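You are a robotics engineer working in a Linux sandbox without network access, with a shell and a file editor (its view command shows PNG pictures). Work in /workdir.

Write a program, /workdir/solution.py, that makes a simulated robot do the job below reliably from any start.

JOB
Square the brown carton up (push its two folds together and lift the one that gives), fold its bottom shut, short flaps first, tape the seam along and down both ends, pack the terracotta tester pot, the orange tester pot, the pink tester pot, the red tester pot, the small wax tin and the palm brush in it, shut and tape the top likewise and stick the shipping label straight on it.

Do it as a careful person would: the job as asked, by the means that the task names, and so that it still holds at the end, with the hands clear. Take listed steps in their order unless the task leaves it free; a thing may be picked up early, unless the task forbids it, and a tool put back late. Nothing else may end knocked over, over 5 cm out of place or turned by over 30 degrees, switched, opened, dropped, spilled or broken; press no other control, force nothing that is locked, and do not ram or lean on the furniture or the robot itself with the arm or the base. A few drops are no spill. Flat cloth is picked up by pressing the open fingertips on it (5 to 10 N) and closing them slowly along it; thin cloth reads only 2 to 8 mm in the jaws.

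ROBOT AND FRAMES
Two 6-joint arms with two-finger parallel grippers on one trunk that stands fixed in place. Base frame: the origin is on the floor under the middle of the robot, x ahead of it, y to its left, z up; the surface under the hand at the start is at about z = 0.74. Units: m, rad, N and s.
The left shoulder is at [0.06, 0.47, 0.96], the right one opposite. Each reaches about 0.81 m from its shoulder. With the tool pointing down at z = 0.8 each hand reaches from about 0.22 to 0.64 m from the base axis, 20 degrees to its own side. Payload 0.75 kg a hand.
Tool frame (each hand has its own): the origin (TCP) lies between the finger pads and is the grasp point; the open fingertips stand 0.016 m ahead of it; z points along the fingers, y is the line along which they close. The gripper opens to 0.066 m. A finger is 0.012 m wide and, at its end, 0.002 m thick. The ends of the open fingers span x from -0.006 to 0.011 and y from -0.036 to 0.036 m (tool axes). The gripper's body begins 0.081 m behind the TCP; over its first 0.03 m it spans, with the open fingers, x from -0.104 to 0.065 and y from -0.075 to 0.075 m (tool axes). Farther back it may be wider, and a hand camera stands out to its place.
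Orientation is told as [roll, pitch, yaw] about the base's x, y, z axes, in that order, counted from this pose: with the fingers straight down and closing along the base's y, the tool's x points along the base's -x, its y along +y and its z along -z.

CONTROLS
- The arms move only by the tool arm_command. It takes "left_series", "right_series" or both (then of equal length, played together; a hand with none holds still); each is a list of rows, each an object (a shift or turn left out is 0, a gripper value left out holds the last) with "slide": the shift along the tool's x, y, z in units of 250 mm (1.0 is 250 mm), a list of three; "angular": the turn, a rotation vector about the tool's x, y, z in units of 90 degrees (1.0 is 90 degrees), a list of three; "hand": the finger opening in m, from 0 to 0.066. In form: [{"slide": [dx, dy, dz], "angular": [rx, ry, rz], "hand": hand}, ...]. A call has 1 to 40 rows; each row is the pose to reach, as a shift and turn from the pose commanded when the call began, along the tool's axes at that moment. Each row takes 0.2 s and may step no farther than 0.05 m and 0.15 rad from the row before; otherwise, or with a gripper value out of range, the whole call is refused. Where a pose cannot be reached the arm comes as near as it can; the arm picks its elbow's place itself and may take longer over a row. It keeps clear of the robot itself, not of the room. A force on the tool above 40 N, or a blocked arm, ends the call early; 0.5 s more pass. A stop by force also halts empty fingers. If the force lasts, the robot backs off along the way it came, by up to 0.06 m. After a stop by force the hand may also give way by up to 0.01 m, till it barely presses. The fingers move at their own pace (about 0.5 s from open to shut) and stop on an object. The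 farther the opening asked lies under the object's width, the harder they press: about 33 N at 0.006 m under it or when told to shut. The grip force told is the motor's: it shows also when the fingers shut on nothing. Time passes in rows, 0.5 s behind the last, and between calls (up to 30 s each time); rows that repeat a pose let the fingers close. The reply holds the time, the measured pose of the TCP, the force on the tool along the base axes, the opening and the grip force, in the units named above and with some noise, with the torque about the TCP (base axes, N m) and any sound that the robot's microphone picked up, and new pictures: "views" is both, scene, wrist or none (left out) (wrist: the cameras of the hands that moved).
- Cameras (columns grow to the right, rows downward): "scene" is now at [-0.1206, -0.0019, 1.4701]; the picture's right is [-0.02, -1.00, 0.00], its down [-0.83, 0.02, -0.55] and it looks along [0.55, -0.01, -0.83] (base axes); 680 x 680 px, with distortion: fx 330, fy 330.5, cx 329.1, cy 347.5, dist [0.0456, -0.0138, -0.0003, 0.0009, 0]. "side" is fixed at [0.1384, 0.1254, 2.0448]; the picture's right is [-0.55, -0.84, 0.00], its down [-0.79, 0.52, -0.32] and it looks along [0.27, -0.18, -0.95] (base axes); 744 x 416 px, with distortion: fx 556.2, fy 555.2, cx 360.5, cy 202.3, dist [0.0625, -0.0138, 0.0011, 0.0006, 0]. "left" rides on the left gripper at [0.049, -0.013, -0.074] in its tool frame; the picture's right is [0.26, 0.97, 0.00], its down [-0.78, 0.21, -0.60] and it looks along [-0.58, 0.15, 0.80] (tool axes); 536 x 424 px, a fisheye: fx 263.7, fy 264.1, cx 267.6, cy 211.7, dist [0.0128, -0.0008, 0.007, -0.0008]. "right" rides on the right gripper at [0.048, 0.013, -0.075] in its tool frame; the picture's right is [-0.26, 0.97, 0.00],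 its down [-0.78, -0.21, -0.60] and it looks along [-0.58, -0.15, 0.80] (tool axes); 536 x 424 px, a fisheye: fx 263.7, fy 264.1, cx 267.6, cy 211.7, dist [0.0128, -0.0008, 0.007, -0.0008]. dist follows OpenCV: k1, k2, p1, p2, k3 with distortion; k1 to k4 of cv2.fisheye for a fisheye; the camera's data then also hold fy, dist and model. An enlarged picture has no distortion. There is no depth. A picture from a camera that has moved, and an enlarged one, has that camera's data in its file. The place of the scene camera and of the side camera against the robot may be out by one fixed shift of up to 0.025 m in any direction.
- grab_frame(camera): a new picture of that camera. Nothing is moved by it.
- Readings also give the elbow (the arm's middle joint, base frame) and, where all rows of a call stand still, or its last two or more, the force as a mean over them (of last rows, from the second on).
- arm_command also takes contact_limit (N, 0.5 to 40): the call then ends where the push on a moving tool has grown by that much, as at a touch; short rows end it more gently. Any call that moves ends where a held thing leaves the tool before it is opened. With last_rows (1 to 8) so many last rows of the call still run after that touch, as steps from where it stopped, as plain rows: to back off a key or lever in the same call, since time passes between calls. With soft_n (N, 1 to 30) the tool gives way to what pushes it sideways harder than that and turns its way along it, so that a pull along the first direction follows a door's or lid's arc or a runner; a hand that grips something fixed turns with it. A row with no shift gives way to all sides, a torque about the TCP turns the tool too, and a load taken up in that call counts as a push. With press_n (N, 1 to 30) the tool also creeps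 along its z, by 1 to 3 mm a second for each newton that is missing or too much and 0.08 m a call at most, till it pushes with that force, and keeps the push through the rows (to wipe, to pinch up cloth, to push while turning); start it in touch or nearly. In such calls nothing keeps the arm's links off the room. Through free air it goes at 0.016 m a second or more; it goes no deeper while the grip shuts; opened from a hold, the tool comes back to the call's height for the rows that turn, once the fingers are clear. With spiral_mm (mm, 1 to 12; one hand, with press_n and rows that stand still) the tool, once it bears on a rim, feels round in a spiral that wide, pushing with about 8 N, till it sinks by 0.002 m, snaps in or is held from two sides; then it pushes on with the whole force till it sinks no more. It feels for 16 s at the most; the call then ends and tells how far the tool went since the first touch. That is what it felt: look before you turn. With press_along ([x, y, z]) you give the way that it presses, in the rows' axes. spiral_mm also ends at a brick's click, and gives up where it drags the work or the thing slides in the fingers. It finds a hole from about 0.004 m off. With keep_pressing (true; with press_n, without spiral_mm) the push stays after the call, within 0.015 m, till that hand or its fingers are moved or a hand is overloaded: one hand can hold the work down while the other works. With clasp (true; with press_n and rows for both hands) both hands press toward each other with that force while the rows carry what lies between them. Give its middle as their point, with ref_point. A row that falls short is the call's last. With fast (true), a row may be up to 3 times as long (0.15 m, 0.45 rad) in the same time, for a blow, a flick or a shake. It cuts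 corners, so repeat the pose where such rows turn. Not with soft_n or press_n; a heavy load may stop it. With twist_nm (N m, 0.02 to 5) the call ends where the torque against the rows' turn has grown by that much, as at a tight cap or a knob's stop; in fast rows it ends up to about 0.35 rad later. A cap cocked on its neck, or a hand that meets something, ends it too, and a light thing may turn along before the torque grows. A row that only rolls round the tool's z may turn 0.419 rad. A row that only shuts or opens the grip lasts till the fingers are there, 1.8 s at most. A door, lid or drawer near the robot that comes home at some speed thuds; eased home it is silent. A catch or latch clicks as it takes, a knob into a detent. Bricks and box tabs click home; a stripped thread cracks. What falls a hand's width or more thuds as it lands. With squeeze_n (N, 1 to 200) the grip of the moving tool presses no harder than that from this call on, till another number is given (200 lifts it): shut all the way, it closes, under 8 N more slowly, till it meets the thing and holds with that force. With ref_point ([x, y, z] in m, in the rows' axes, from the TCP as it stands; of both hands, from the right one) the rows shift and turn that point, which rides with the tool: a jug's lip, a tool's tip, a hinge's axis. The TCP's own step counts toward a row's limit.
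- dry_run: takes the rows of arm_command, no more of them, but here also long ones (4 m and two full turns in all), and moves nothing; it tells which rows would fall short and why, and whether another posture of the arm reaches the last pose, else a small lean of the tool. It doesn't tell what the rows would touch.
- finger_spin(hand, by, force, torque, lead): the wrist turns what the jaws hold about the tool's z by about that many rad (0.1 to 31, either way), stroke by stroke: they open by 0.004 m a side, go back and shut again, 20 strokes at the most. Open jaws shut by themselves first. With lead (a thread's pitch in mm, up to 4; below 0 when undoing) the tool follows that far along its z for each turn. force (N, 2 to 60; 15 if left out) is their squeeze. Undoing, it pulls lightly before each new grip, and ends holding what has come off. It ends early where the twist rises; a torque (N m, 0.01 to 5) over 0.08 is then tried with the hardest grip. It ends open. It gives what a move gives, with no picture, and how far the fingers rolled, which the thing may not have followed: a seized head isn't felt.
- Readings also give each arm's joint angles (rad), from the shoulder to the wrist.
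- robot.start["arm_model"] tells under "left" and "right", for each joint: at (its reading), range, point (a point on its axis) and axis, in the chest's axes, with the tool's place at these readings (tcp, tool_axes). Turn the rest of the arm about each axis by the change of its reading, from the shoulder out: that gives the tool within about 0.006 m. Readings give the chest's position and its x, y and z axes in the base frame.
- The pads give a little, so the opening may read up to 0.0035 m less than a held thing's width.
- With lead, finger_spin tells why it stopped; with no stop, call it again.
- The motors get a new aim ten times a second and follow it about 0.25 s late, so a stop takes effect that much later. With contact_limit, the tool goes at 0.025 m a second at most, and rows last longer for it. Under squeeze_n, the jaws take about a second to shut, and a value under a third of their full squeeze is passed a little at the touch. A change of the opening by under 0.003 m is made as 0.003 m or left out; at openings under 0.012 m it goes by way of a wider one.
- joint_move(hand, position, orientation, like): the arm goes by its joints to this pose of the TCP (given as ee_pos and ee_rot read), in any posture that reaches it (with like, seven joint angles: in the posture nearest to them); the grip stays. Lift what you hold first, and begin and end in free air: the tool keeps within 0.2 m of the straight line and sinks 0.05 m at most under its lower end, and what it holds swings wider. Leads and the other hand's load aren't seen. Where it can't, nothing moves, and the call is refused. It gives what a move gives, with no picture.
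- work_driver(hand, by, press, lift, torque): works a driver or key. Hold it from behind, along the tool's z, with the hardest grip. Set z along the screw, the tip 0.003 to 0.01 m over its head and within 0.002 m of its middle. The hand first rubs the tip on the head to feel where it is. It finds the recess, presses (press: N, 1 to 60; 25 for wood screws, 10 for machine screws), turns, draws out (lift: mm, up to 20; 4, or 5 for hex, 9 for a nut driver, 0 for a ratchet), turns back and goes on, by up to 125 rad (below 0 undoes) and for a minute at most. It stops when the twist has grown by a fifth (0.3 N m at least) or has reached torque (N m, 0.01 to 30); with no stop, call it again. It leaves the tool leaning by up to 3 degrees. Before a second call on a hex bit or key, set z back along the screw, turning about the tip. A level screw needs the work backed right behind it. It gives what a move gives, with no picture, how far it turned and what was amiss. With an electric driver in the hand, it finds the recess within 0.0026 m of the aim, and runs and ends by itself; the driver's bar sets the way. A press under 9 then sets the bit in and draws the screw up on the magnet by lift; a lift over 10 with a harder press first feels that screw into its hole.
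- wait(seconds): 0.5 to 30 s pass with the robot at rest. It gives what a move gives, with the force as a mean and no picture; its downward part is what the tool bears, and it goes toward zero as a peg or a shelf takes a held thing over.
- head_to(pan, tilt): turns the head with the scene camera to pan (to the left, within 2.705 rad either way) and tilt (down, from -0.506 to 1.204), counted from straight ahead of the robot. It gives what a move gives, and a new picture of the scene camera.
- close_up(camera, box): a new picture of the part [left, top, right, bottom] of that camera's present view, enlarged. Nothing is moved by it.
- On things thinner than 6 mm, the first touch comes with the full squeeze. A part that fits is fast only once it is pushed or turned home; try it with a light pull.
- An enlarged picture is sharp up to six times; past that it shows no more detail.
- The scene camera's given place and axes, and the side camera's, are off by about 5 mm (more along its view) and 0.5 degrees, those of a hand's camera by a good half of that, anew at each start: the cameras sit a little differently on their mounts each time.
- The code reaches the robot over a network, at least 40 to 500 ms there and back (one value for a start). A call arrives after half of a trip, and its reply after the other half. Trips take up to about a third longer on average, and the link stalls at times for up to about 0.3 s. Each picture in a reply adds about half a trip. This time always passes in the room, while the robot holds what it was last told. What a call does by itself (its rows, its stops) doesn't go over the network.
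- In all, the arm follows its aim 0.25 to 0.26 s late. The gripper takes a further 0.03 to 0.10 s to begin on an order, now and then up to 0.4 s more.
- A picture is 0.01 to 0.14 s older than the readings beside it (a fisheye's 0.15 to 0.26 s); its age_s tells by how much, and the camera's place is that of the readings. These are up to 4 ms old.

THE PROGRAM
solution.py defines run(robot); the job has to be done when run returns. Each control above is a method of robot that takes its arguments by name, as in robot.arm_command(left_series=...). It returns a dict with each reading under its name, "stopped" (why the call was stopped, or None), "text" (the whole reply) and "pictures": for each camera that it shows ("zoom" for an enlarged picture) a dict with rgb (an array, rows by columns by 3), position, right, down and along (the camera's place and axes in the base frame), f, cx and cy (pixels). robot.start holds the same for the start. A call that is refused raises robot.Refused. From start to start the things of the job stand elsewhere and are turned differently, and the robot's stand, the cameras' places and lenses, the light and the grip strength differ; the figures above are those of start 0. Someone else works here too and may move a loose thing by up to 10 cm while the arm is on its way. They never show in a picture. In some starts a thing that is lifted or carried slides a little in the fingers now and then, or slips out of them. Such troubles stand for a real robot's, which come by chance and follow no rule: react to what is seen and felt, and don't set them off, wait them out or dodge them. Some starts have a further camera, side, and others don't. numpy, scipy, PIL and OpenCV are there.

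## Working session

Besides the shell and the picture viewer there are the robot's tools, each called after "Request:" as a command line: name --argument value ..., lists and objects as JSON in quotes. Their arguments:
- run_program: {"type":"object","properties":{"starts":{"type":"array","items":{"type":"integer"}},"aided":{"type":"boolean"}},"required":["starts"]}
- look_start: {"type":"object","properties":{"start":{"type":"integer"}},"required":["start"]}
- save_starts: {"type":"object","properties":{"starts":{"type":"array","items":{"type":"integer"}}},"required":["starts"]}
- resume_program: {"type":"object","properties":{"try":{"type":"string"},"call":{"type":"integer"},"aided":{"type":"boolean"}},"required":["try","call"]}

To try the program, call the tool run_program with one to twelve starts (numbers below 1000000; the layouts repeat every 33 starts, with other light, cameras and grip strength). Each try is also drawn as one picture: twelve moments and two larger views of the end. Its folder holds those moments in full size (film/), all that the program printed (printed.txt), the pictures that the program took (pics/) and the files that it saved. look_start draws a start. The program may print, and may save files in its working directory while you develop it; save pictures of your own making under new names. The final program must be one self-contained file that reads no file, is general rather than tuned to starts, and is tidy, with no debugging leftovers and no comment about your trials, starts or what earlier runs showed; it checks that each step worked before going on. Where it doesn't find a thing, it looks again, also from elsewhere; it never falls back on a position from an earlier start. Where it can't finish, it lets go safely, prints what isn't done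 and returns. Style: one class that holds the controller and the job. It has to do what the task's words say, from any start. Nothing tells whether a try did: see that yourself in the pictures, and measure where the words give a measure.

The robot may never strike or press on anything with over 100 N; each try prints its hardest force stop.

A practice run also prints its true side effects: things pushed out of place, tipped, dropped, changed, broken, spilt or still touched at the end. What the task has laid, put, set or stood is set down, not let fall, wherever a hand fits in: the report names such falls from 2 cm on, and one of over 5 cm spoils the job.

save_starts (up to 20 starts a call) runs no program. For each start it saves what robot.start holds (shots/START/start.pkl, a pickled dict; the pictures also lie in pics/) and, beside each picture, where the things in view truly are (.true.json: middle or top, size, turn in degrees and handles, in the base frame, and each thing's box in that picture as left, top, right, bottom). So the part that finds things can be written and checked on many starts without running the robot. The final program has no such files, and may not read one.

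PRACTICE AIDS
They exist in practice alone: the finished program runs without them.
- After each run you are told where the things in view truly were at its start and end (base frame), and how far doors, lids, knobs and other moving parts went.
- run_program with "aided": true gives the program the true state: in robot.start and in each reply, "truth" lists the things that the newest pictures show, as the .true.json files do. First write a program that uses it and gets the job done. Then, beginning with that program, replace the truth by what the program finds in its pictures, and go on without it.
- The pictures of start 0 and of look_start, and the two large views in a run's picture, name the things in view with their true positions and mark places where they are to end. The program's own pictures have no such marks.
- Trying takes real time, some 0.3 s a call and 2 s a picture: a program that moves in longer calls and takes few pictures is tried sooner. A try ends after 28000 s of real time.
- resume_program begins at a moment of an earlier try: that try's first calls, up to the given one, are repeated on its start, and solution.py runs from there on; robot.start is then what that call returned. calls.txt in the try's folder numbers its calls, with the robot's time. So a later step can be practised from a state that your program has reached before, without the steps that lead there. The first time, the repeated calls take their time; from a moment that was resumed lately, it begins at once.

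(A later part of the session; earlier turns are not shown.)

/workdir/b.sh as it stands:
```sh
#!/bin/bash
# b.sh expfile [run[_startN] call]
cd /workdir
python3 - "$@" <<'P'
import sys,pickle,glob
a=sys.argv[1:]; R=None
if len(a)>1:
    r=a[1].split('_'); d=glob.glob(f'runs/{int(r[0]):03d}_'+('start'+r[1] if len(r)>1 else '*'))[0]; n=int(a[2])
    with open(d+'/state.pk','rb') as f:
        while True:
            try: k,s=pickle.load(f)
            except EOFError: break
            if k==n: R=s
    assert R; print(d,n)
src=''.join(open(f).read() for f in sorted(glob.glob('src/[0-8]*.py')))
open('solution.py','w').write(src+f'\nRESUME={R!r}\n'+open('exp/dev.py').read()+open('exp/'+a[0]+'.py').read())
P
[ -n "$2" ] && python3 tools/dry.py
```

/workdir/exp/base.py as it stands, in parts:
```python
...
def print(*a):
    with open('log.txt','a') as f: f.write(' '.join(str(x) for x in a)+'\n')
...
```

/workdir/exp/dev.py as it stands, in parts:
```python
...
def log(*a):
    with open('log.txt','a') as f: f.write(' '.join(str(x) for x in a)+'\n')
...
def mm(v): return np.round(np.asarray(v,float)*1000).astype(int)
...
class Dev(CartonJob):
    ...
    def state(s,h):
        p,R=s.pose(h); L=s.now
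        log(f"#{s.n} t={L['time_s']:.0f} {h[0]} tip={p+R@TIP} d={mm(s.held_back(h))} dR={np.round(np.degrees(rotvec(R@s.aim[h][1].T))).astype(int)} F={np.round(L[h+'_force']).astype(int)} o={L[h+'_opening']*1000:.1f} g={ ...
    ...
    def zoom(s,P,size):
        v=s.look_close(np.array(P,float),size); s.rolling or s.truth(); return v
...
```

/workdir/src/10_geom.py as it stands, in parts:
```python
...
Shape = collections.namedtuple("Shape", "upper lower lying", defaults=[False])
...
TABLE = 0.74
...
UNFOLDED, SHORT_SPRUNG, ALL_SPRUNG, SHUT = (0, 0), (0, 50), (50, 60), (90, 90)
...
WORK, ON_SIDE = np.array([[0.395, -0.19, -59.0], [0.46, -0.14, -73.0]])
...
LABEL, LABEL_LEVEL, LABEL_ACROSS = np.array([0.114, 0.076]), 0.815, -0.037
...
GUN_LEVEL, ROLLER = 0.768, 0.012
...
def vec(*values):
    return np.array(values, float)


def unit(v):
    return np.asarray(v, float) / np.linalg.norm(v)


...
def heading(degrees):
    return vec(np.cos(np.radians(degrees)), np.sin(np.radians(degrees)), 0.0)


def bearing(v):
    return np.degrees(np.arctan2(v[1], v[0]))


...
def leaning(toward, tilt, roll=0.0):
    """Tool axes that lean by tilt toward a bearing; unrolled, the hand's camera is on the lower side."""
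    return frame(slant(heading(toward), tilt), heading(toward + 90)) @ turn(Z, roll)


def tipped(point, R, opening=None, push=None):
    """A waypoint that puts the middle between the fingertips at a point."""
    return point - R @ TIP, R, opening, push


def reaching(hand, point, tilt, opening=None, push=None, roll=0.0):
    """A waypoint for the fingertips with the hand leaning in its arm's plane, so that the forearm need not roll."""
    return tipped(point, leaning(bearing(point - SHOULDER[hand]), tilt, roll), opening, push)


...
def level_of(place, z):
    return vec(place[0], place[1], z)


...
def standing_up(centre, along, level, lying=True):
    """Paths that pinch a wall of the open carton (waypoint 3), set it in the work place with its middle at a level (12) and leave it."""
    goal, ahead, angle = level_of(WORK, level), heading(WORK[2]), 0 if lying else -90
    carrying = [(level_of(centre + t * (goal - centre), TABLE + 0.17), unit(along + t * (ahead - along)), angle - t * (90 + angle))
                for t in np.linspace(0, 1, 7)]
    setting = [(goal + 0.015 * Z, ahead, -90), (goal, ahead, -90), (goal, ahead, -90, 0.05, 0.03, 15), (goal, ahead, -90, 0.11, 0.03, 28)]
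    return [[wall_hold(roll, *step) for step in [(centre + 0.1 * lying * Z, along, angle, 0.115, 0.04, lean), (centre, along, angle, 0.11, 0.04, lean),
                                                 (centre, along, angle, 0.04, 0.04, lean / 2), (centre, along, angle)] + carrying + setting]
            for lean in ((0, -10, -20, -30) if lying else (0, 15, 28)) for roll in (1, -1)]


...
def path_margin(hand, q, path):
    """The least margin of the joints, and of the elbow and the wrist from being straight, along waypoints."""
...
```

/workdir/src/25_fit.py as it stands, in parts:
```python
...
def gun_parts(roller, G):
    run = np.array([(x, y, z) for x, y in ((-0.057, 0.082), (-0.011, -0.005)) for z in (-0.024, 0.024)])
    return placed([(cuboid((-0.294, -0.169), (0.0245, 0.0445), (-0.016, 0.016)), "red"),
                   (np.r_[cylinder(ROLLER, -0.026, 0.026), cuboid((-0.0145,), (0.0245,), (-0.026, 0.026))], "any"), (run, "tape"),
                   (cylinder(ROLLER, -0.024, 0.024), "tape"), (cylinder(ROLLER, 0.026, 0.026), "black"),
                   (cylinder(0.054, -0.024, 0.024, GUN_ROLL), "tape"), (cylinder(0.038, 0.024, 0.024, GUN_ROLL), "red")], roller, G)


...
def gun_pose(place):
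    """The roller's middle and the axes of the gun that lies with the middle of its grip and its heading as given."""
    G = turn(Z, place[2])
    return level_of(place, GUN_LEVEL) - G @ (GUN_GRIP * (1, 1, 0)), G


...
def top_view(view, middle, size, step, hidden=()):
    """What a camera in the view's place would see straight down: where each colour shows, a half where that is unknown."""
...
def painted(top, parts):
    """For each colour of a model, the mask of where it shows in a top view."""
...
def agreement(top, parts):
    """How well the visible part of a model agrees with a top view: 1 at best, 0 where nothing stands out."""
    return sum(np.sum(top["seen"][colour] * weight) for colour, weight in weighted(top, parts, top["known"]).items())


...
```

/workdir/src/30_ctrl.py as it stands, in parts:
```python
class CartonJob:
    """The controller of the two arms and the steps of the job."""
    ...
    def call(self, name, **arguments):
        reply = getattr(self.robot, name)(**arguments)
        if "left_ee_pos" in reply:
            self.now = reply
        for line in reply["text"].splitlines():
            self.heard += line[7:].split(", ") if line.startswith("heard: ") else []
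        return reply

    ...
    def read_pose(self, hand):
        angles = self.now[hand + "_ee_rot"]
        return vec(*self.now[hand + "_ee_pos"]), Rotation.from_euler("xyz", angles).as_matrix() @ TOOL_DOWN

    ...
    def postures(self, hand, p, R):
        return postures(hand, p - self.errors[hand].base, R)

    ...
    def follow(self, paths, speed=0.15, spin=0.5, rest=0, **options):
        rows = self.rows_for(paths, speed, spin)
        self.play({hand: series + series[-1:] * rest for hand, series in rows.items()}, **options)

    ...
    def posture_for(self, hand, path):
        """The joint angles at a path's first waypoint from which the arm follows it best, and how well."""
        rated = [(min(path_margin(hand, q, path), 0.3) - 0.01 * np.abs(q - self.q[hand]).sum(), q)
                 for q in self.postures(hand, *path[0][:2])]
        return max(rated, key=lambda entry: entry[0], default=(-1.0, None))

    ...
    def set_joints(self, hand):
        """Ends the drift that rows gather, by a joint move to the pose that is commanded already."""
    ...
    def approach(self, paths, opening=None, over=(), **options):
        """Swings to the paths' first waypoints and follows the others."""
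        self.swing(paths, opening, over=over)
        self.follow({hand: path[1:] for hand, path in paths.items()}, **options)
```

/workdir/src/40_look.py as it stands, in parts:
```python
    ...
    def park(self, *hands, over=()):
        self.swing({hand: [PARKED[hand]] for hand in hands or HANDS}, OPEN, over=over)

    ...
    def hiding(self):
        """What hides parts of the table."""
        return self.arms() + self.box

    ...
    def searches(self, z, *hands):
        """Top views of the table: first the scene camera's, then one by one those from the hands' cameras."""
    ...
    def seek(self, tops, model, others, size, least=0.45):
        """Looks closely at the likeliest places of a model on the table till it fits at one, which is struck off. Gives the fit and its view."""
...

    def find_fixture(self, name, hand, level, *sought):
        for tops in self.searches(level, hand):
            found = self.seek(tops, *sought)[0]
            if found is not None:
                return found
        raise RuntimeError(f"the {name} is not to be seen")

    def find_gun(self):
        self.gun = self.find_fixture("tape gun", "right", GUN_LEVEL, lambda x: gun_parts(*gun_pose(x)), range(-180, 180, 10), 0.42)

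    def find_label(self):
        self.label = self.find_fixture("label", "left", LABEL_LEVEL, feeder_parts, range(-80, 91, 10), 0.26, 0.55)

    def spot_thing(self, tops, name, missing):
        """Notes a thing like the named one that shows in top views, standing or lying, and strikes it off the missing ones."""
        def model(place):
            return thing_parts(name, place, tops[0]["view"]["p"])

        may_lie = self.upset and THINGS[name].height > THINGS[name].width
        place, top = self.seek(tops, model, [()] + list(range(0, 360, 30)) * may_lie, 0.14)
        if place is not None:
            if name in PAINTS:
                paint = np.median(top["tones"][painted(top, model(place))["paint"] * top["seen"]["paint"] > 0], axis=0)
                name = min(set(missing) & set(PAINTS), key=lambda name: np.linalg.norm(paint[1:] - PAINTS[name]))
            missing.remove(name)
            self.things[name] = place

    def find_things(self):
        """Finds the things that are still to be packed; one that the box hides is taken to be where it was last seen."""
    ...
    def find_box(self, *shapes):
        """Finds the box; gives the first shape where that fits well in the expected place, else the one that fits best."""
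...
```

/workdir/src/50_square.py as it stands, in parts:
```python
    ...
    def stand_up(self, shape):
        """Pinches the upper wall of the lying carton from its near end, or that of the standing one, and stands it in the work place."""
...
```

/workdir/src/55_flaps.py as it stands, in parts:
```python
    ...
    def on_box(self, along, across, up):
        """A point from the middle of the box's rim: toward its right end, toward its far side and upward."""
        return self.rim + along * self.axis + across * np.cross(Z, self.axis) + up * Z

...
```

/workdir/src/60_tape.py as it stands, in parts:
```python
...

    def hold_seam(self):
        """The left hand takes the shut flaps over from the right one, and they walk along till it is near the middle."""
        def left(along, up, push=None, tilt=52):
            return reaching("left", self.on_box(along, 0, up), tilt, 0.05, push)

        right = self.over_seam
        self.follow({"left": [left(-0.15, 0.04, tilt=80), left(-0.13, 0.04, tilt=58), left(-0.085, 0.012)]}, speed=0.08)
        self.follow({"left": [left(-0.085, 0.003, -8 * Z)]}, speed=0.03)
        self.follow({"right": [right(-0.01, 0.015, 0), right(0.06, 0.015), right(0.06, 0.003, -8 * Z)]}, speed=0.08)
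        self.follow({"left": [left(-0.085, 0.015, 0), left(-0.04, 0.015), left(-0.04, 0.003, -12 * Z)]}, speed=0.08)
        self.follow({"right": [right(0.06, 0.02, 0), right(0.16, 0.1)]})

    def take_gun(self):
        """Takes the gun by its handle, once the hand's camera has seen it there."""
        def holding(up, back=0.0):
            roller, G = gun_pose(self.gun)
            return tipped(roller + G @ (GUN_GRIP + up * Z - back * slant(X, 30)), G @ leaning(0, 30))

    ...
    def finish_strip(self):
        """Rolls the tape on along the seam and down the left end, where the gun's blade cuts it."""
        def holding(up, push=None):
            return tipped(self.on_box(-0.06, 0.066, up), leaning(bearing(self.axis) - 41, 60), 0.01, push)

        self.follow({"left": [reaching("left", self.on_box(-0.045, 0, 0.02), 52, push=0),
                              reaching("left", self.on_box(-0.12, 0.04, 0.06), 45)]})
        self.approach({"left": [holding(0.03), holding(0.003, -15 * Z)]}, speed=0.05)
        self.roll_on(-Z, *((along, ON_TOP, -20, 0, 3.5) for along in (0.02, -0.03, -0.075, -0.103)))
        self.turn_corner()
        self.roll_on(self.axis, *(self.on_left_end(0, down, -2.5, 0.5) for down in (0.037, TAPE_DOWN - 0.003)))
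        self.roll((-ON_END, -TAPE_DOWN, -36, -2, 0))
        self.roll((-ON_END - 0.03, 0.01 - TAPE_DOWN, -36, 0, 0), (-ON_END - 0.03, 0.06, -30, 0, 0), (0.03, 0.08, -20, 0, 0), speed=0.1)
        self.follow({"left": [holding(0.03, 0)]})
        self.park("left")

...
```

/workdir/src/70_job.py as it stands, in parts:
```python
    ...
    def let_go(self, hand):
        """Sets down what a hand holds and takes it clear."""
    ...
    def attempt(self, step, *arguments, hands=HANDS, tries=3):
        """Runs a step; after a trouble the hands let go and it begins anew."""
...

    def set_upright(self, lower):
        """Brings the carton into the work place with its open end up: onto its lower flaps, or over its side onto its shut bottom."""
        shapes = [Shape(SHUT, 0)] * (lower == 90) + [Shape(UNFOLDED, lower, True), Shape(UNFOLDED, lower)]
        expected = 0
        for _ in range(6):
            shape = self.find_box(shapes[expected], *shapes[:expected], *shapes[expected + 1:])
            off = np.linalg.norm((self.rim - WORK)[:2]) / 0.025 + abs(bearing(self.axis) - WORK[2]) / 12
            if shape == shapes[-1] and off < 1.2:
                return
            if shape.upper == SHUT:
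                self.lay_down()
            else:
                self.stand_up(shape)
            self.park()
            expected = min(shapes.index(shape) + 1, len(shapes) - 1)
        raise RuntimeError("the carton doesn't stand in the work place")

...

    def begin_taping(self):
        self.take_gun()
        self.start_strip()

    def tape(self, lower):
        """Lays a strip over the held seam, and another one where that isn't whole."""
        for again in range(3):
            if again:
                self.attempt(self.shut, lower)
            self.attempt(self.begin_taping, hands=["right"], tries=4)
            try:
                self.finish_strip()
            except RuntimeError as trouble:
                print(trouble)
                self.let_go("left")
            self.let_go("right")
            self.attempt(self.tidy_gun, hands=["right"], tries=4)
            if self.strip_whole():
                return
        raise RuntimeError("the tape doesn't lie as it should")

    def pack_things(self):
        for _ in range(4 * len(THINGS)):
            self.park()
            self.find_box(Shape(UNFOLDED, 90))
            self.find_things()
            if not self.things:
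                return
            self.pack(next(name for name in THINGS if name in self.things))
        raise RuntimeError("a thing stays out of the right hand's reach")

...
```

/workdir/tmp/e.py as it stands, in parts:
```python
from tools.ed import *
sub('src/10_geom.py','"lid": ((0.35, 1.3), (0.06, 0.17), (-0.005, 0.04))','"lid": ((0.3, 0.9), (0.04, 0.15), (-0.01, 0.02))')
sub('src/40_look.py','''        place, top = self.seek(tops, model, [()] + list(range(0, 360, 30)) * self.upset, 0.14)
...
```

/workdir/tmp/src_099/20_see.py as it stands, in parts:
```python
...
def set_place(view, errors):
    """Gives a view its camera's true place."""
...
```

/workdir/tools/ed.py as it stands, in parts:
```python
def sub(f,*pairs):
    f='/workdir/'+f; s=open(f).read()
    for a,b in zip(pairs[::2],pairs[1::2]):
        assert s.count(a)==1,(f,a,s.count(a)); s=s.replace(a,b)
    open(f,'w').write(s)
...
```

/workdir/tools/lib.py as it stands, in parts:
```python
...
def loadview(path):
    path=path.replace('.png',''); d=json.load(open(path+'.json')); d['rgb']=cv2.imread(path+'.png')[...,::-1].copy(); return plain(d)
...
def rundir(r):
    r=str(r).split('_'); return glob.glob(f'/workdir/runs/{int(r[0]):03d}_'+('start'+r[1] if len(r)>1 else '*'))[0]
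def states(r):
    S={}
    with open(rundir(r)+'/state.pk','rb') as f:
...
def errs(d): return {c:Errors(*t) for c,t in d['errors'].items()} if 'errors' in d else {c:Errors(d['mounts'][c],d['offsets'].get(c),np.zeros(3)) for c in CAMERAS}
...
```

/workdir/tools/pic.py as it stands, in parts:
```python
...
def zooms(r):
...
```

```bash
cd /workdir && grep -n "def hiding" -B8 -A4 src/40_look.py; cat > tmp/q.py <<'E'
import sys,re
from tools.pic import *
for r in ('139_16','139_22','139_0','139_7','139_8','139_11','139_15','139_17','139_18','139_19','139_4','139_14','128_1','128_2','128_3','128_5','128_6','128_9','128_10','128_12','128_13'):
    S=states(r); z=zooms(r); out=[]
    for l in open(rundir(r)+'/log.txt'):
        m=re.match(r'  #(\d+) (gun|label) \[',l)
        if m:
            n=int(m[1]); d=pickle.loads(S[n]); b=CartonJob.__new__(CartonJob); b.__dict__.update(d); b.errors=errs(d)
            if n not in z: out.append('?'); continue
            b.joints=lambda h:d['q'][h]-b.errors[h].joints; b.opening=lambda h:.066
            v=loadview(z[n]); v['camera']='scene'; v['q']=None; set_place(v,b.errors); v['table']=d['tables']['scene']
            P,model,L,s=(d['gun'],lambda x:gun_parts(*gun_pose(x)),GUN_LEVEL,.42) if m[2]=='gun' else (d['label'],feeder_parts,LABEL_LEVEL,.26)
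            top=top_view(v,level_of(P,L),s,s/300,b.hiding())
            mask,=painted(top,model(P)[:1]).values()
            out.append('%s%d'%(m[2][0],100*top['known'][mask>0].mean()))
    print(r,*out)
E
timeout 550 ./py tmp/q.py
```

```text
67-        self.errors = errors
68-        self.aim = {hand: self.pose_at(hand, self.q[hand]) for hand in HANDS}
69-
70-    # ------------------------------------------------------------------ finding things
71-
72-    def arms(self):
73-        return [part for hand in HANDS for part in arm_parts(hand, self.joints(hand) + self.errors[hand].joints, self.opening(hand))]
74-
75:    def hiding(self):
76-        """What hides parts of the table."""
77-        return self.arms() + self.box
78-
79-    def find_flat(self):
139_16 g100 l100 g100 g100 g100 g100 g100 g100 g100
139_22 g100 l100 g100 g100 g100 g100
139_0 g100 l100 g100 g100 l100
139_7 g100 l100 g100 g100 l100
139_8 g100 l100 g100 g100 l100
139_11 g100 l100 g100 g100 l100
139_15 g100 l100 g100 g100 l100
139_17 g100 l100 g100 g100 l100
139_18 g100 l100 g100 g100 l100
139_19 g100 l100 g100 g100 l100
139_4 g100 l100 g100 g100 g100 g100
139_14 g100 l100 g100 g100 g100 g100
128_1 g93 l100 g91 g88 l100
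128_2 g100 l100 g100 g100 l100
128_3 g100 l100 g100 g100 l100
128_5 g100 l100 g100 g100 l100
128_6 g100 l100 g100 g100 l100
128_9 g100 l100 g100 g100 l100
128_10 g100 l100 g100 g100 l100
128_12 g100 l100 g100 g100 l100
128_13 g75 l100 g72 g67 l100
```

```bash
cd /workdir && sed -i "s|out.append('%s%d'%(m\[2\]\[0\],100\*top\['known'\]\[mask>0\].mean()))|out.append('%s%d/%d'%(m[2][0],100*agreement(top,model(P)),100*top['seen']['red'][mask>0].mean())) if m[2]=='gun' else 0|" tmp/q.py && timeout 550 ./py tmp/q.py; sed -n '119,129p;148,165p' src/25_fit.py
```

```text
139_16 g84/88 g84/88 g84/88 g84/88 g84/88 g62/7 g62/7 g62/7
139_22 g87/88 g86/88 g88/88 g88/88 g87/88
139_0 g87/87 g87/88 g87/88
139_7 g83/88 g84/89 g83/89
139_8 g82/88 g81/88 g81/88
139_11 g81/88 g81/87 g81/88
139_15 g83/88 g83/88 g83/88
139_17 g83/88 g83/88 g83/88
139_18 g86/87 g86/87 g85/87
139_19 g83/88 g83/88 g83/88
139_4 g82/88 g82/88 g82/88 g82/87 g82/87
139_14 g89/89 g89/89 g89/89 g90/89 g89/89
128_1 g85/87 g85/86 g84/84
128_2 g89/89 g88/89 g89/88
128_3 g87/89 g87/89 g88/89
128_5 g86/87 g86/87 g86/88
128_6 g82/87 g82/87 g82/87
128_9 g82/87 g83/87 g83/88
128_10 g86/89 g87/90 g86/89
128_12 g89/89 g89/89 g88/88
128_13 g88/77 g89/75 g89/73
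def weighted(top, parts, known=1.0):
    """For each telling colour of a model, weights that set where it should show against a band round that."""
    masks = painted(top, parts)
    telling, weights = 1 - masks.pop("any", 0), {}
    area = max(sum(np.sum(mask * known) for mask in masks.values()), sum(mask.sum() for mask in masks.values()) / 3, 1)
    for colour, mask in masks.items():
        inside, band = known * mask, known * (telling * widened(top, mask) - mask)
        weights[colour] = (inside - band * inside.sum() / (band.sum() + 1)) / area
    return weights



def search(top, model, guesses, on_table=False):
    """Shifts each guess (x and y first) to where it agrees best with a top view; gives the best score and its guess."""
    def spread(colour, weight):
        return cv2.filter2D(top["seen"][colour], -1, weight, anchor=anchor[::-1].tolist(), borderType=cv2.BORDER_REPLICATE)

    found = []
    for guess in guesses:
        anchor = np.round((guess[:2] - top["grid"][0, 0, :2]) / top["step"]).astype(int)
        score = sum(spread(*entry) for entry in weighted(top, model(guess)).items())
        if on_table:
            shape = sum(painted(top, model(guess)).values())
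            band = widened(top, shape) - shape
            score *= np.minimum(spread("table", band / band.sum()) / 0.6, 1)
        found.append((score.max(), np.r_[top["grid"].reshape(-1, 3)[score.argmax(), :2], guess[2:]]))
    return max(found, key=lambda entry: entry[0])
```

```bash
cd /workdir && python3 - <<'E'
import sys; sys.path.insert(0,'tools')
from ed import sub,cut
s=open('src/40_look.py').read()
a=s.index('    def find_fixture('); b=s.index('    def spot_thing(')
s=s[:a]+'''    def find_gun(self):
        """Finds the tape gun; its heading holds only where the handle is seen."""
        def model(place):
            return gun_parts(*gun_pose(place))

        for tops in self.searches(GUN_LEVEL, "right"):
            found, top = self.seek(tops, model, range(-180, 180, 10), 0.42)
            if found is not None and agreement(top, model(found)[:1]) > 0.4:
                self.gun = found
                return
        raise RuntimeError("the tape gun is not to be seen")

    def find_label(self):
        for tops in self.searches(LABEL_LEVEL, "left"):
            found = self.seek(tops, feeder_parts, range(-80, 91, 10), 0.26, 0.55)[0]
            if found is not None:
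                self.label = found
                return
        raise RuntimeError("the label is not to be seen")

'''+s[b:]
open('src/40_look.py','w').write(s)
sub('src/60_tape.py','''    def hold_seam(self):
        """The left hand takes the shut flaps over from the right one, and they walk along till it is near the middle."""
        def left(along, up, push=None, tilt=52):
            return reaching("left", self.on_box(along, 0, up), tilt, 0.05, push)

        right = self.over_seam
''','''    def left_on_seam(self, along, up, push=None, tilt=52):
        return reaching("left", self.on_box(along, 0, up), tilt, 0.05, push)

    def hold_seam(self):
        """The left hand takes the shut flaps over from the right one, and they walk along till it is near the middle."""
        left, right = self.left_on_seam, self.over_seam
''')
sub('src/70_job.py','''    def begin_taping(self):
        self.take_gun()
''','''    def begin_taping(self, lower):
        """Starts a strip; the left hand presses on the seam anew where a stop of the robot has ended its push."""
        if not self.push["left"].any():
            self.follow({"left": [self.left_on_seam(-0.04, 0.003, -12 * Z)]}, speed=0.03)
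        self.find_box(Shape(SHUT, lower))
        self.take_gun()
''','''        for again in range(3):
            if again:
                self.attempt(self.shut, lower)
            self.attempt(self.begin_taping, hands=["right"], tries=4)
            try:
                self.finish_strip()
''','''        for again in range(4):
            if again:
                self.attempt(self.shut, lower)
            try:
                self.attempt(self.begin_taping, lower, hands=["right"])
                self.finish_strip()
''')
E
grep -n "def find_box" -A26 src/40_look.py; grep -n "def fit_box" -A16 src/40_look.py; cat > tmp/q.py <<'E'
from tools.lib import *
def m(rim,yaw,dt,tilt):
    ax=heading(yaw); ob=lambda a,c,u: rim+a*ax+c*np.cross(Z,ax)+u*Z
    path=[tipped(ob(-.06,.066,u),leaning(yaw+dt,tilt)) for u in (.03,.003)]
    return max([path_margin('left',q,path) for q in postures('left',*path[0][:2])],default=-1)
for z in (.843,.922):
  for r in ((.395,-.19,-59),(.41,-.21,-62),(.422,-.224,-69),(.42,-.19,-59),(.395,-.22,-59),(.395,-.19,-70),(.395,-.19,-48),(.36,-.13,-59)):
    print(z,r,[round(m(vec(r[0],r[1],z),r[2],dt,t),2) for dt,t in ((-41,60),(-30,60),(-20,60),(-41,70),(-30,70),(-20,70))])
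E
./py tmp/q.py
```

```text
213:    def find_box(self, *shapes):
214-        """Finds the box; gives the first shape where that fits well in the expected place, else the one that fits best."""
215-        found = self.fit_box(shapes[0], 0.5)
216-        if found.quality < 0.8 or np.linalg.norm((found.rim - self.rim)[:2]) > 0.025 or found.axis @ self.axis < cos(10):
217-            found = max([found] + [self.fit_box(shape, 0.8) for shape in shapes],
218-                        key=lambda entry: entry.quality - 2 * entry.doubt * (len(shapes) > 1))
219-        if found.quality < 0.7:
220-            raise RuntimeError("the carton isn't as it should be")
221-        self.rim, self.axis, self.skew, self.box = found.rim, found.axis, found.skew, found.parts
222-        return found.shape
190:    def fit_box(self, shape, size):
191-        """Fits the box in a shape near where it was, or searches a picture that is over 0.5 m wide for it first."""
192-        height = WIDTH / 2 + CARD if shape.lying else HEIGHT / 2 + (FLAP if shape.lower == 0 else 0.001)
193-
194-        def pose(x):
195-            return level_of(x, TABLE + height * cos(x[3] * shape.lying)), turn(Z, x[2]) @ turn(X, 90 * shape.lying)
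196-
197-        def model(x):
198-            return placed(carton_parts(x[3], x[4:], [shape.lower] * 4), *pose(x))
199-
200-        middle = level_of(self.rim, TABLE + 1.4 * height)
201-        hidden, guess = self.arms() + gun_parts(*gun_pose(self.gun)), np.r_[middle[:2], bearing(self.axis), 0, shape.upper * 2]
202-        view = self.look_close(middle, size)
203-        if size > 0.5:
204-            turns = [guess + yaw * np.eye(8)[2] for yaw in range(-48, 49, 6)]
205-            guess = search(top_view(view, middle, size, 0.004, hidden), model, turns)[1]
206-        top = top_view(view, level_of(guess, middle[2]), 0.5, 0.0012, hidden)
0.843 (0.395, -0.19, -59) [np.float64(0.25), np.float64(0.35), np.float64(0.26), np.float64(0.22), np.float64(0.32), np.float64(0.32)]
0.843 (0.41, -0.21, -62) [np.float64(0.05), np.float64(0.21), np.float64(0.29), np.float64(0.05), np.float64(0.19), np.float64(0.27)]
0.843 (0.422, -0.224, -69) [-1, -1, np.float64(0.09), -1, np.float64(-0.1), np.float64(0.1)]
0.843 (0.42, -0.19, -59) [np.float64(0.17), np.float64(0.28), np.float64(0.28), np.float64(0.15), np.float64(0.26), np.float64(0.32)]
0.843 (0.395, -0.22, -59) [np.float64(0.15), np.float64(0.26), np.float64(0.25), np.float64(0.13), np.float64(0.25), np.float64(0.29)]
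0.843 (0.395, -0.19, -70) [np.float64(-0.13), np.float64(0.18), np.float64(0.28), np.float64(-0.05), np.float64(0.16), np.float64(0.26)]
0.843 (0.395, -0.19, -48) [np.float64(0.35), np.float64(0.24), np.float64(0.15), np.float64(0.36), np.float64(0.31), np.float64(0.26)]
0.843 (0.36, -0.13, -59) [np.float64(0.46), np.float64(0.37), np.float64(0.28), np.float64(0.42), np.float64(0.43), np.float64(0.37)]
0.922 (0.395, -0.19, -59) [np.float64(0.37), np.float64(0.39), np.float64(0.28), np.float64(0.36), np.float64(0.4), np.float64(0.29)]
0.922 (0.41, -0.21, -62) [np.float64(-0.08), np.float64(0.32), np.float64(0.33), np.float64(0.16), np.float64(0.33), np.float64(0.32)]
0.922 (0.422, -0.224, -69) [-1, -1, np.float64(0.05), -1, np.float64(-0.2), np.float64(0.23)]
0.922 (0.42, -0.19, -59) [np.float64(0.23), np.float64(0.41), np.float64(0.31), np.float64(0.28), np.float64(0.41), np.float64(0.31)]
0.922 (0.395, -0.22, -59) [np.float64(0.19), np.float64(0.39), np.float64(0.28), np.float64(0.27), np.float64(0.38), np.float64(0.27)]
0.922 (0.395, -0.19, -70) [-1, np.float64(0.26), np.float64(0.41), np.float64(-0.06), np.float64(0.29), np.float64(0.4)]
0.922 (0.395, -0.19, -48) [np.float64(0.37), np.float64(0.25), np.float64(0.15), np.float64(0.39), np.float64(0.28), np.float64(0.19)]
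0.922 (0.36, -0.13, -59) [np.float64(0.48), np.float64(0.37), np.float64(0.27), np.float64(0.52), np.float64(0.41), np.float64(0.32)]
```

```bash
cd /workdir && python3 - <<'E'
import sys; sys.path.insert(0,'tools')
from ed import sub,cut
sub('src/60_tape.py','''        def holding(up, push=None):
            return tipped(self.on_box(-0.06, 0.066, up), leaning(bearing(self.axis) - 41, 60), 0.01, push)

''','''        def holding(aside):
            return [tipped(self.on_box(-0.06, 0.066, up), leaning(bearing(self.axis) - aside, 60), 0.01, push)
                    for up, push in ((0.03, 0), (0.003, -15 * Z))]

        hold = max(map(holding, (41, 30, 20)), key=lambda path: min(self.posture_for("left", path)[0], 0.05))
''','''        self.approach({"left": [holding(0.03), holding(0.003, -15 * Z)]}, speed=0.05)
''','''        self.approach({"left": hold}, speed=0.05)
''','''        self.follow({"left": [holding(0.03, 0)]})
''','''        self.follow({"left": hold[:1]})
''')
sub('src/10_geom.py','''    carrying = [(level_of(centre + t * (goal - centre), TABLE + 0.17), unit(along + t * (ahead - along)), angle - t * (90 + angle))
                for t in np.linspace(0, 1, 7)]
''','''    carrying = [(level_of(centre + t * (goal - centre), TABLE + 0.17 if lying else level + 0.015), unit(along + t * (ahead - along)),
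                 angle - t * (90 + angle)) for t in np.linspace(0, 1, 7)]
''')
sub('src/70_job.py','''    def set_upright(self, lower):
''','''    def in_work_place(self):
        return np.linalg.norm((self.rim - WORK)[:2]) / 0.025 + abs(bearing(self.axis) - WORK[2]) / 12 < 1.2

    def set_upright(self, lower):
''','''            off = np.linalg.norm((self.rim - WORK)[:2]) / 0.025 + abs(bearing(self.axis) - WORK[2]) / 12
            if shape == shapes[-1] and off < 1.2:
''','''            if shape == shapes[-1] and self.in_work_place():
''','''            self.find_box(Shape(UNFOLDED, 90))
            self.find_things()
''','''            shape = self.find_box(Shape(UNFOLDED, 90))
            if not self.in_work_place():
                self.stand_up(shape)
                continue
            self.find_things()
''')
E
cat > exp/e94.py <<'E'
def script(b):
    b.attempt(b.pack_things,tries=8)
    b.attempt(b.shut,90); b.tape(90); b.attempt(b.stick_label)
E
cat > exp/e95.py <<'E'
def script(b):
    shape=Shape(UNFOLDED,90); b.stand_up(shape); b.park(); b.find_box(shape)
    b.attempt(b.shut,90); b.tape(90); b.attempt(b.stick_label)
E
./b.sh e95 139_22 758 | tail -5;  ./b.sh e94 139_22 756 | tail -5
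```

```text
DRY #790: hands 27 mm apart [('left', [-18, 25, -29]), ('right', [64, 27, -68])]
DRY #791: hands 21 mm apart [('left', [-113, 21, -100]), ('right', [64, 27, -98])]
DRY #887: hands 19 mm apart [('left', [13, 12, 1]), ('right', [64, 8, -68])]
DRY #888: hands 26 mm apart [('left', [11, 9, 9]), ('right', [64, 8, -68])]
DRY t=305 ok
DRY #792: hands 27 mm apart [('left', [-18, 25, -29]), ('right', [64, 27, -68])]
DRY #793: hands 21 mm apart [('left', [-113, 21, -100]), ('right', [64, 27, -98])]
DRY #889: hands 19 mm apart [('left', [13, 12, 1]), ('right', [64, 8, -68])]
DRY #890: hands 26 mm apart [('left', [11, 9, 9]), ('right', [64, 8, -68])]
DRY t=307 ok
```

Request:
resume_program --try "139_start22" --call 756 --aided true

```text
start 22: the program ran to its end; ended at 1648 s after 157 calls; force stops 0; side effects: red tester pot was let fall 3 cm into its place; picture: runs/141_start22/film.png
truly, at the start (base frame, m): brown carton middle [0.48, -0.005, 0.742], turned -90.0 degrees; terracotta tester pot middle [0.656, 0.117, 0.766], turned 44.0 degrees; brown carton inside top [0.435, -0.005, 0.823], turned -90.0 degrees; orange tester pot middle [0.316, 0.181, 0.766], turned 121.0 degrees; pink tester pot middle [0.449, 0.139, 0.766], turned -119.0 degrees; red tester pot middle [0.467, 0.268, 0.766], turned -69.0 degrees; small wax tin middle [0.548, 0.328, 0.754], turned -126.0 degrees; palm brush middle [0.35, 0.31, 0.771], turned 65.0 degrees; shipping label middle [0.64, 0.225, 0.815], turned -90.0 degrees; brown carton left bottom flap middle [0.393, 0.025, 0.748], turned to 0.0 degrees (shut 90.0, open 0.0); brown carton front bottom flap middle [0.389, -0.005, 0.742], turned to 0.0 degrees (shut 90.0, open 0.0); brown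 carton left wall middle [0.48, 0.025, 0.748], turned to 2.0 degrees (shut 90.0, open 0.0); brown carton back bottom flap middle [0.389, -0.165, 0.751], turned to 0.0 degrees (shut 90.0, open 0.0); brown carton back wall middle [0.48, -0.165, 0.751], turned to 178.0 degrees (shut 90.0, open 0.0); brown carton left top flap middle [0.567, 0.025, 0.748], turned to 0.0 degrees (shut 90.0, open 0.0); brown carton front top flap middle [0.571, -0.005, 0.742], turned to 0.0 degrees (shut 90.0, open 0.0)
truly, at the end (base frame, m): brown carton middle [0.469, -0.144, 0.792], turned -58.0 degrees; terracotta tester pot middle [0.339, -0.02, 0.766], turned -71.0 degrees; brown carton inside top [0.399, -0.188, 0.748], turned -58.0 degrees; orange tester pot middle [0.364, -0.213, 0.769], turned -41.0 degrees; pink tester pot middle [0.472, -0.227, 0.773], turned -146.0 degrees; red tester pot middle [0.469, 0.268, 0.766], turned -69.0 degrees; small wax tin middle [0.409, -0.111, 0.761], turned -95.0 degrees; palm brush middle [0.336, -0.153, 0.778], turned -152.0 degrees; shipping label middle [0.366, -0.207, 0.845], turned -147.0 degrees; spindle middle [0.415, -0.665, 0.808], turned -90.0 degrees; spindle middle [0.415, -0.725, 0.808], turned -90.0 degrees; brown carton right top flap middle [0.437, -0.251, 0.839], turned to 89.9 degrees (shut 90.0, open 0.0); brown carton back top flap middle [0.367, -0.214, 0.843], turned to 90.2 degrees (shut 90.0, open 0.0); brown carton back wall middle [0.332, -0.235, 0.792], turned to 91.8 degrees (shut 90.0, open 0.0); brown carton right wall middle [0.46, -0.285, 0.792], turned to 88.2 degrees (shut 90.0, open 0.0); red tape gun middle [0.517, -0.424, 0.769], turned 9.0 degrees
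truly, parts that move: brown carton left bottom flap turns from 90 (shut) to 0 (open) degrees: 0 at the start, 0 to 89.9 on the way, 89.7 at the end; brown carton front bottom flap turns from 90 (shut) to 0 (open) degrees: 0 at the start, 0 to 90.2 on the way, 90 at the end; brown carton left wall turns from 90 (shut) to 0 (open) degrees: 2 at the start, 2 to 88.2 on the way, 88.2 at the end; brown carton back bottom flap turns from 90 (shut) to 0 (open) degrees: 0 at the start, 0 to 90.2 on the way, 90 at the end; brown carton back wall turns from 90 (shut) to 0 (open) degrees: 178 at the start, 91.8 to 178 on the way, 91.8 at the end; brown carton left top flap turns from 90 (shut) to 0 (open) degrees: 0 at the start, -0.4 to 103.1 on the way, 89.9 at the end; brown carton front top flap turns from 90 (shut) to 0 (open) degrees: 0 at the start, -2.1 to 90.3 on the way, 90.2 at the end; brown carton back top flap turns from 90 (shut) to 0 (open) degrees: 1.2 at the start, -0.8 to 90.3 on the way, 90.2 at the end
```

```bash
cd /workdir && grep -vE "^  @" runs/141_start22/log.txt | cut -c1-170 | head -40; grep -E "lowered" runs/139_start22/log.txt
```

```text
  #761 box [ 0.418 -0.227  0.843] -67.2 q 91/0 skew -0.1 (0, 0) 90 False err -2 -1 0 -0.2 n2
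#761 t=1313 real=3 > stand_up
  #775 box [ 0.396 -0.19   0.843] -58.5 q 87/0 skew 0.4 (0, 0) 90 False err -3 -2 0 0.1 n2
  seeks 
  #777 things 
  #778 box [ 0.396 -0.19   0.843] -58.6 q 88/0 skew 0.8 (0, 0) 90 False err -3 -1 0 -0.0 n2
#778 t=1344 real=34 > fold_short_flaps
#785 t=1365 real=50 > fold_long_flaps
#795 t=1385 real=86 > hold_seam
  #803 box [ 0.395 -0.186  0.843] -57.9 q 90/6 skew -0.8 (90, 90) 90 False err -6 -2 0 0.7 n4
  #804 box [ 0.395 -0.187  0.843] -57.9 q 90/1 skew -0.4 (90, 90) 90 False err -6 -3 0 0.6 n4
#804 t=1406 real=125 > take_gun
  #807 gun [ 0.475 -0.445  9.651] 
  #812 confirm [ 3 -3] q 0.69 err [-1 -2]
#817 t=1428 real=165 > start_strip
  hold q 0.82 39.0 [-3 -7 -4]
  #822 [167  14  -1] true [167  13   6] ax [-3 -2] lean 53 rot [ 0 -1 -1] F [ 9  7 -8] box 6 o21.7 rip rip snap
#836 t=1468 real=248 > finish_strip
  leans [-75, -74, -72, -70, -67]
   #853 heard ['snap', 'rip', 'snap']
#857 t=1516 real=322 > let_go right
#861 t=1526 real=332 > put_gun_back
#884 t=1571 real=371 > stick_label
  #887 label [ 0.637  0.223 -1.411] err -3 -2 -1.4
  label q 0.83 yaw 0.9 [ -2 -38] (-147.0, 0, [0.366, -0.207, 0.845]) -57.9
end #913 t=1647 real=462
  #88 lowered to 0 at [410 170]
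  #353 lowered to 5 at [330  30]
  #395 lowered to 1 at [ 459 -213]
  #430 lowered to -2 at [390 -10]
  #471 lowered to 2 at [ 382 -239]
  #506 lowered to 0 at [390 -10]
  #544 lowered to 7 at [ 477 -270]
  #577 lowered to -1 at [390 -10]
  #615 lowered to 3 at [ 407 -296]
  #647 lowered to -1 at [390 -10]
  #683 lowered to 19 at [ 434 -158]
  #715 lowered to -3 at [390 -10]
  #750 lowered to 6 at [ 364 -184]
```

View /workdir/runs/141_start22/film.png

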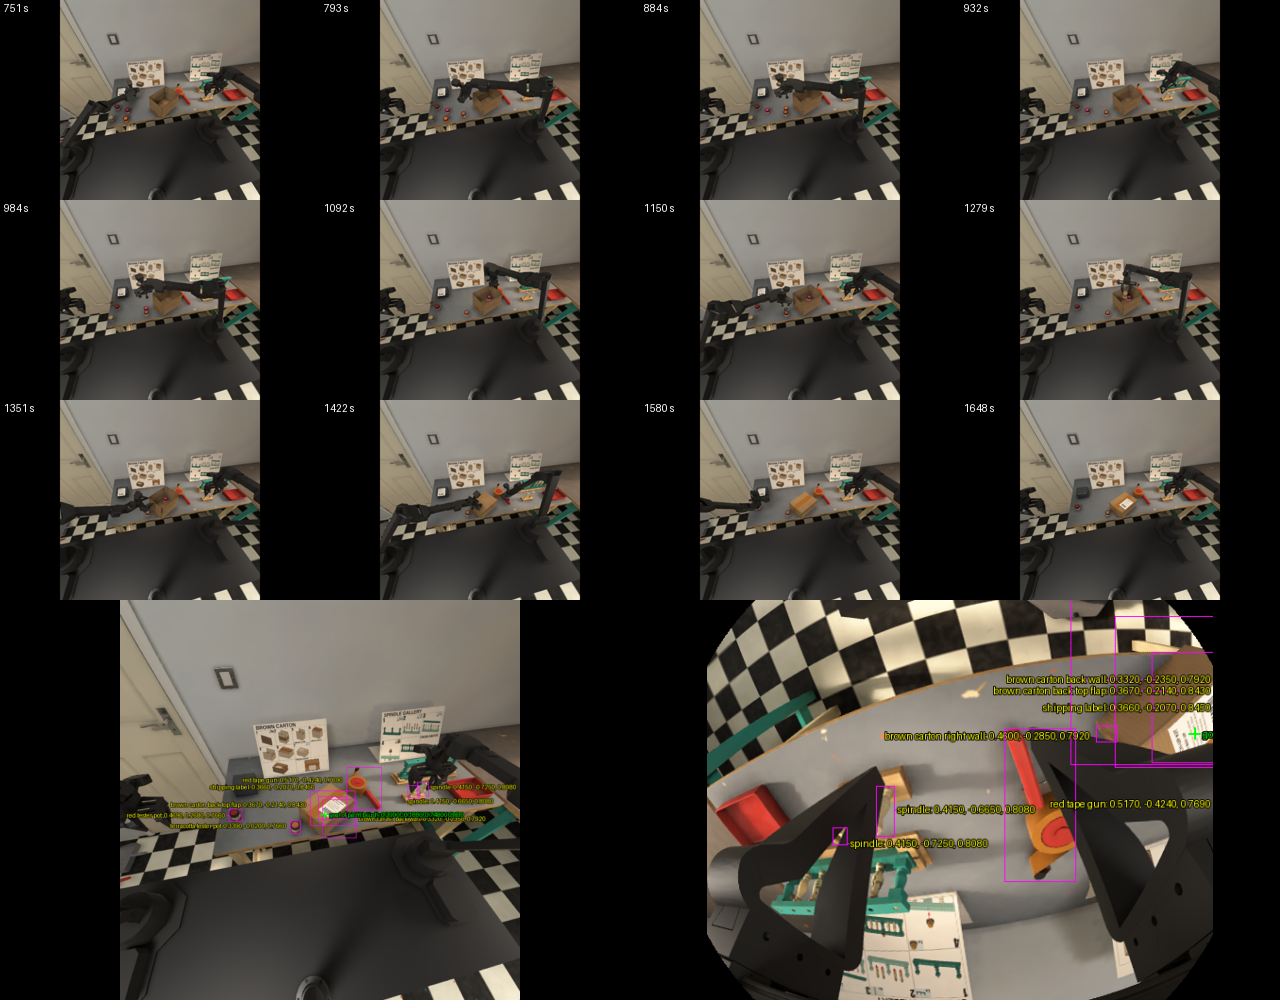

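```bash
cd /workdir; cat > exp/e96.py <<'E'
def script(b):
    b.tape(0)
E
./b.sh e96 139_14 245 | tail -2
```

```text
runs/139_start14 245
DRY t=152 ok
```

Request:
resume_program --try "139_start14" --call 245 --aided true

```text
start 14: the program ran to its end; ended at 858 s after 169 calls; force stops 0; side effects: kit gun is still touched; picture: runs/142_start14/film.png
truly, at the start (base frame, m): brown carton middle [0.433, -0.185, 0.742], turned -69.0 degrees; terracotta tester pot middle [0.317, 0.06, 0.766], turned 131.0 degrees; brown carton inside top [0.391, -0.201, 0.823], turned -69.0 degrees; orange tester pot middle [0.292, 0.185, 0.766], turned 35.0 degrees; pink tester pot middle [0.403, -0.006, 0.766], turned -156.0 degrees; red tester pot middle [0.512, 0.069, 0.766], turned 18.0 degrees; small wax tin middle [0.411, 0.082, 0.754], turned -22.0 degrees; palm brush middle [0.325, -0.023, 0.771], turned 12.0 degrees; shipping label middle [0.618, 0.059, 0.815], turned -78.0 degrees; brown carton left bottom flap middle [0.34, -0.188, 0.748], turned to 0.0 degrees (shut 90.0, open 0.0); brown carton front bottom flap middle [0.347, -0.217, 0.742], turned to 0.0 degrees (shut 90.0, open 0.0); brown carton left wall middle [0.422, -0.156, 0.748], turned to 2.0 degrees (shut 90.0, open 0.0); brown carton left top flap middle [0.503, -0.125, 0.748], turned to 0.0 degrees (shut 90.0, open 0.0); brown carton front top flap middle [0.518, -0.152, 0.742], turned to 0.0 degrees (shut 90.0, open 0.0); brown carton back bottom flap middle [0.405, -0.367, 0.751], turned to 0.0 degrees (shut 90.0, open 0.0); brown carton back wall middle [0.49, -0.334, 0.751], turned to 178.0 degrees (shut 90.0, open 0.0)
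truly, at the end (base frame, m): brown carton middle [0.237, -0.097, 0.871], turned -79.0 degrees; terracotta tester pot middle [0.548, 0.169, 0.766], turned 176.0 degrees; brown carton inside top [0.316, -0.079, 0.918], turned -79.0 degrees; orange tester pot middle [0.292, 0.185, 0.766], turned 35.0 degrees; pink tester pot middle [0.471, 0.132, 0.766], turned -134.0 degrees; red tester pot middle [0.512, 0.069, 0.766], turned 18.0 degrees; small wax tin middle [0.411, 0.082, 0.754], turned -22.0 degrees; palm brush middle [0.349, 0.132, 0.771], turned 16.0 degrees; shipping label middle [0.618, 0.059, 0.815], turned -78.0 degrees; red tape gun middle [0.298, -0.007, 1.085], turned -89.0 degrees; brown carton left bottom flap middle [0.302, -0.01, 0.917], turned to 90.0 degrees (shut 90.0, open 0.0); brown carton front bottom flap middle [0.276, -0.087, 0.923], turned to 90.2 degrees (shut 90.0, open 0.0); brown carton back bottom flap middle [0.357, -0.073, 0.925], turned to 90.3 degrees (shut 90.0, open 0.0); brown carton left wall middle [0.296, 0.028, 0.869], turned to 89.0 degrees (shut 90.0, open 0.0); brown carton right bottom flap middle [0.331, -0.15, 0.923], turned to 90.0 degrees (shut 90.0, open 0.0); brown carton back wall middle [0.398, -0.067, 0.875], turned to 91.0 degrees (shut 90.0, open 0.0)
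truly, parts that move: brown carton left bottom flap turns from 90 (shut) to 0 (open) degrees: 0 at the start, 0 to 104.7 on the way, 90 at the end; brown carton front bottom flap turns from 90 (shut) to 0 (open) degrees: 0 at the start, 0 to 90.3 on the way, 90.2 at the end; brown carton left wall turns from 90 (shut) to 0 (open) degrees: 2 at the start, 2 to 134.9 on the way, 89 at the end; brown carton left top flap turns from 90 (shut) to 0 (open) degrees: 0 at the start, 0 to 0.4 on the way, 0.3 at the end; brown carton front top flap turns from 90 (shut) to 0 (open) degrees: 0 at the start, -2.4 to 0.5 on the way, -2.4 at the end; brown carton back bottom flap turns from 90 (shut) to 0 (open) degrees: 0 at the start, 0 to 90.3 on the way, 90.3 at the end; brown carton back wall turns from 90 (shut) to 0 (open) degrees: 178 at the start, 45.1 to 178 on the way, 91 at the end; brown carton back top flap turns from 90 (shut) to 0 (open) degrees: 0 at the start, -0.5 to 3.2 on the way, 1.3 at the end
stopped in row 7 (right hand): the held thing left the tool; the commanded pose is now the measured one; trying again
the right hand can't reach [0.291 0.041 1.129]
the right hand can't reach [0.295 0.021 1.16 ]; trying again
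the right hand can't reach [0.295 0.021 1.16 ]; trying again
```

```bash
cd /workdir && cut -c1-190 runs/142_start14/log.txt | head -70
```

```text
  #246 box [ 0.391 -0.182  0.922] -59.9 q 94/9 skew 3.6 (90, 90) 0 False err -1 -2 0 0.7 n4
  @246 brown carton [0.32, -0.221, 0.871] y-60.0 t90 | Bb=90 Bw=92 Fb=90 Lb=90 Lt=0 Lw=88 Rb=90
#246 t=514 real=1 > take_gun
  #249 gun [ 0.437 -0.542  3.554] 
  #254 confirm [-4 -1] q 0.68 err [-2 -3]
   #258 ['stopped in row 7 (right hand): the held thing left the tool; the commanded pose is now the measured one']
#258 !! take_gun: stopped in row 7 (right hand): the held thing left the tool; the commanded pose is now the measured one
#258 t=533 real=28 > let_go right
  #264 box [ 0.391 -0.183  0.922] -59.4 q 93/13 skew 4.6 (90, 90) 0 False err -1 -2 0 1.2 n4
  @264 brown carton [0.32, -0.221, 0.871] y-60.0 t90 | Bb=87 Bw=92 Fb=87 Lb=90 Lt=0 Lw=88 Rb=90
#264 t=543 real=38 > take_gun
  #267 gun [ 0.448 -0.533  5.342] 
  #272 confirm [-3 -1] q 0.68 err [-2 -3]
#277 t=565 real=69 > start_strip
  hold q 0.86 40.8 [-3  1  0]
  #282 [163  24   7] true [162  23  10] ax [-4 -3] lean 53 rot [ 0 -1 -1] F [ 9  7 -5] box 1 o21.6
#296 t=606 real=123 > finish_strip
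   #304 heard ['snap']
  leans [-76, -76, -76, -76, -76]
#325 t=663 real=203 > let_go right
#329 t=676 real=215 > put_gun_back
  taped 0.27 top
  taped 0.0 -0.1134
  #357 box [ 0.314 -0.088  0.922] -79.5 q 34/2 69/0 63/8 86/0 81/56 skew 2.5 (50, 60) 0 False 
  @357 brown carton [0.236, -0.102, 0.871] y-79.0 t90 | red tape gun [0.483, -0.518, 0.769] y6.0 t0 | Lw=89 Rb=88 Rt=-0 Rw=89
#362 t=748 real=271 > hold_seam
  #370 box [ 0.315 -0.086  0.922] -78.9 q 87/5 skew 1.0 (90, 90) 0 False err -1 -1 0 -0.5 n4
  @370 brown carton [0.236, -0.102, 0.871] y-79.0 t90 | Bb=90 Bw=91 Fb=90 Lb=90 Lt=0 Lw=89 Rb=90
  #371 box [ 0.315 -0.086  0.922] -78.9 q 87/5 skew 1.1 (90, 90) 0 False err -1 -1 0 -0.4 n4
  @371 brown carton [0.236, -0.102, 0.871] y-79.0 t90 | Bb=90 Bw=91 Fb=90 Lb=90 Lt=0 Lw=89 Rb=90
#371 t=769 real=297 > take_gun
  #374 gun [ 0.448 -0.54   5.77 ] 
  #379 confirm [-4 -1] q 0.68 err [-2 -3]
#384 t=791 real=326 > start_strip
  hold q 0.83 41.6 [-5  0  1]
  #389 [161  27   8] true [161  26  12] ax [-5 -4] lean 53 rot [ 0  0 -1] F [ 5  5 -3] box 0 o21.6
#403 t=830 real=376 > finish_strip
#410 !! finish_strip: the right hand can't reach [0.291 0.041 1.129]
#410 t=847 real=396 > let_go left
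#414 t=858 real=407 > let_go right
#414 !! let_go: the right hand can't reach [0.295 0.021 1.16 ]
0, in script line 1928, in tape line 1834, in let_go line 1849, in attempt line 1827, in set_down line 1687, in raise_gun line 857, in move line 1990, in follow line 845, in follow line 2022
end #414 t=858 real=407
```

```bash
cd /workdir && sed -n '256,265p' runs/142_start14/calls.txt; cat > exp/e97.py <<'E'
def script(b):
    def show(t):
        log(t,'sent-read',mm(b.sent['left'][0]-b.read_pose('left')[0])); b.state('left'); b.zoom(b.rim,.4)
    b.call('wait',seconds=.5); show('before')
    try: b.take_gun()
    except RuntimeError: pass
    show('stop'); b.let_go('right'); show('parked')
    b.follow({"left": [b.left_on_seam(-0.04, 0.003, -12 * Z)]}, speed=0.03); show('pressed')
    b.set_joints('left'); show('joints')
    b.follow({"left": [b.left_on_seam(-0.04, 0.012, 0),b.left_on_seam(-0.04, 0.003, -12 * Z)]}, speed=0.08); show('again')
E
./b.sh e97 139_14 245 | tail -2
```

```text
256 529.6 s arm_command
257 531.0 s arm_command
258 533.4 s arm_command
259 534.8 s arm_command
260 537.1 s arm_command
261 539.9 s arm_command
262 540.7 s joint_move
263 542.6 s arm_command
264 542.8 s close_up
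265 543.3 s close_up
runs/139_start14 245
DRY t=41 ok
```

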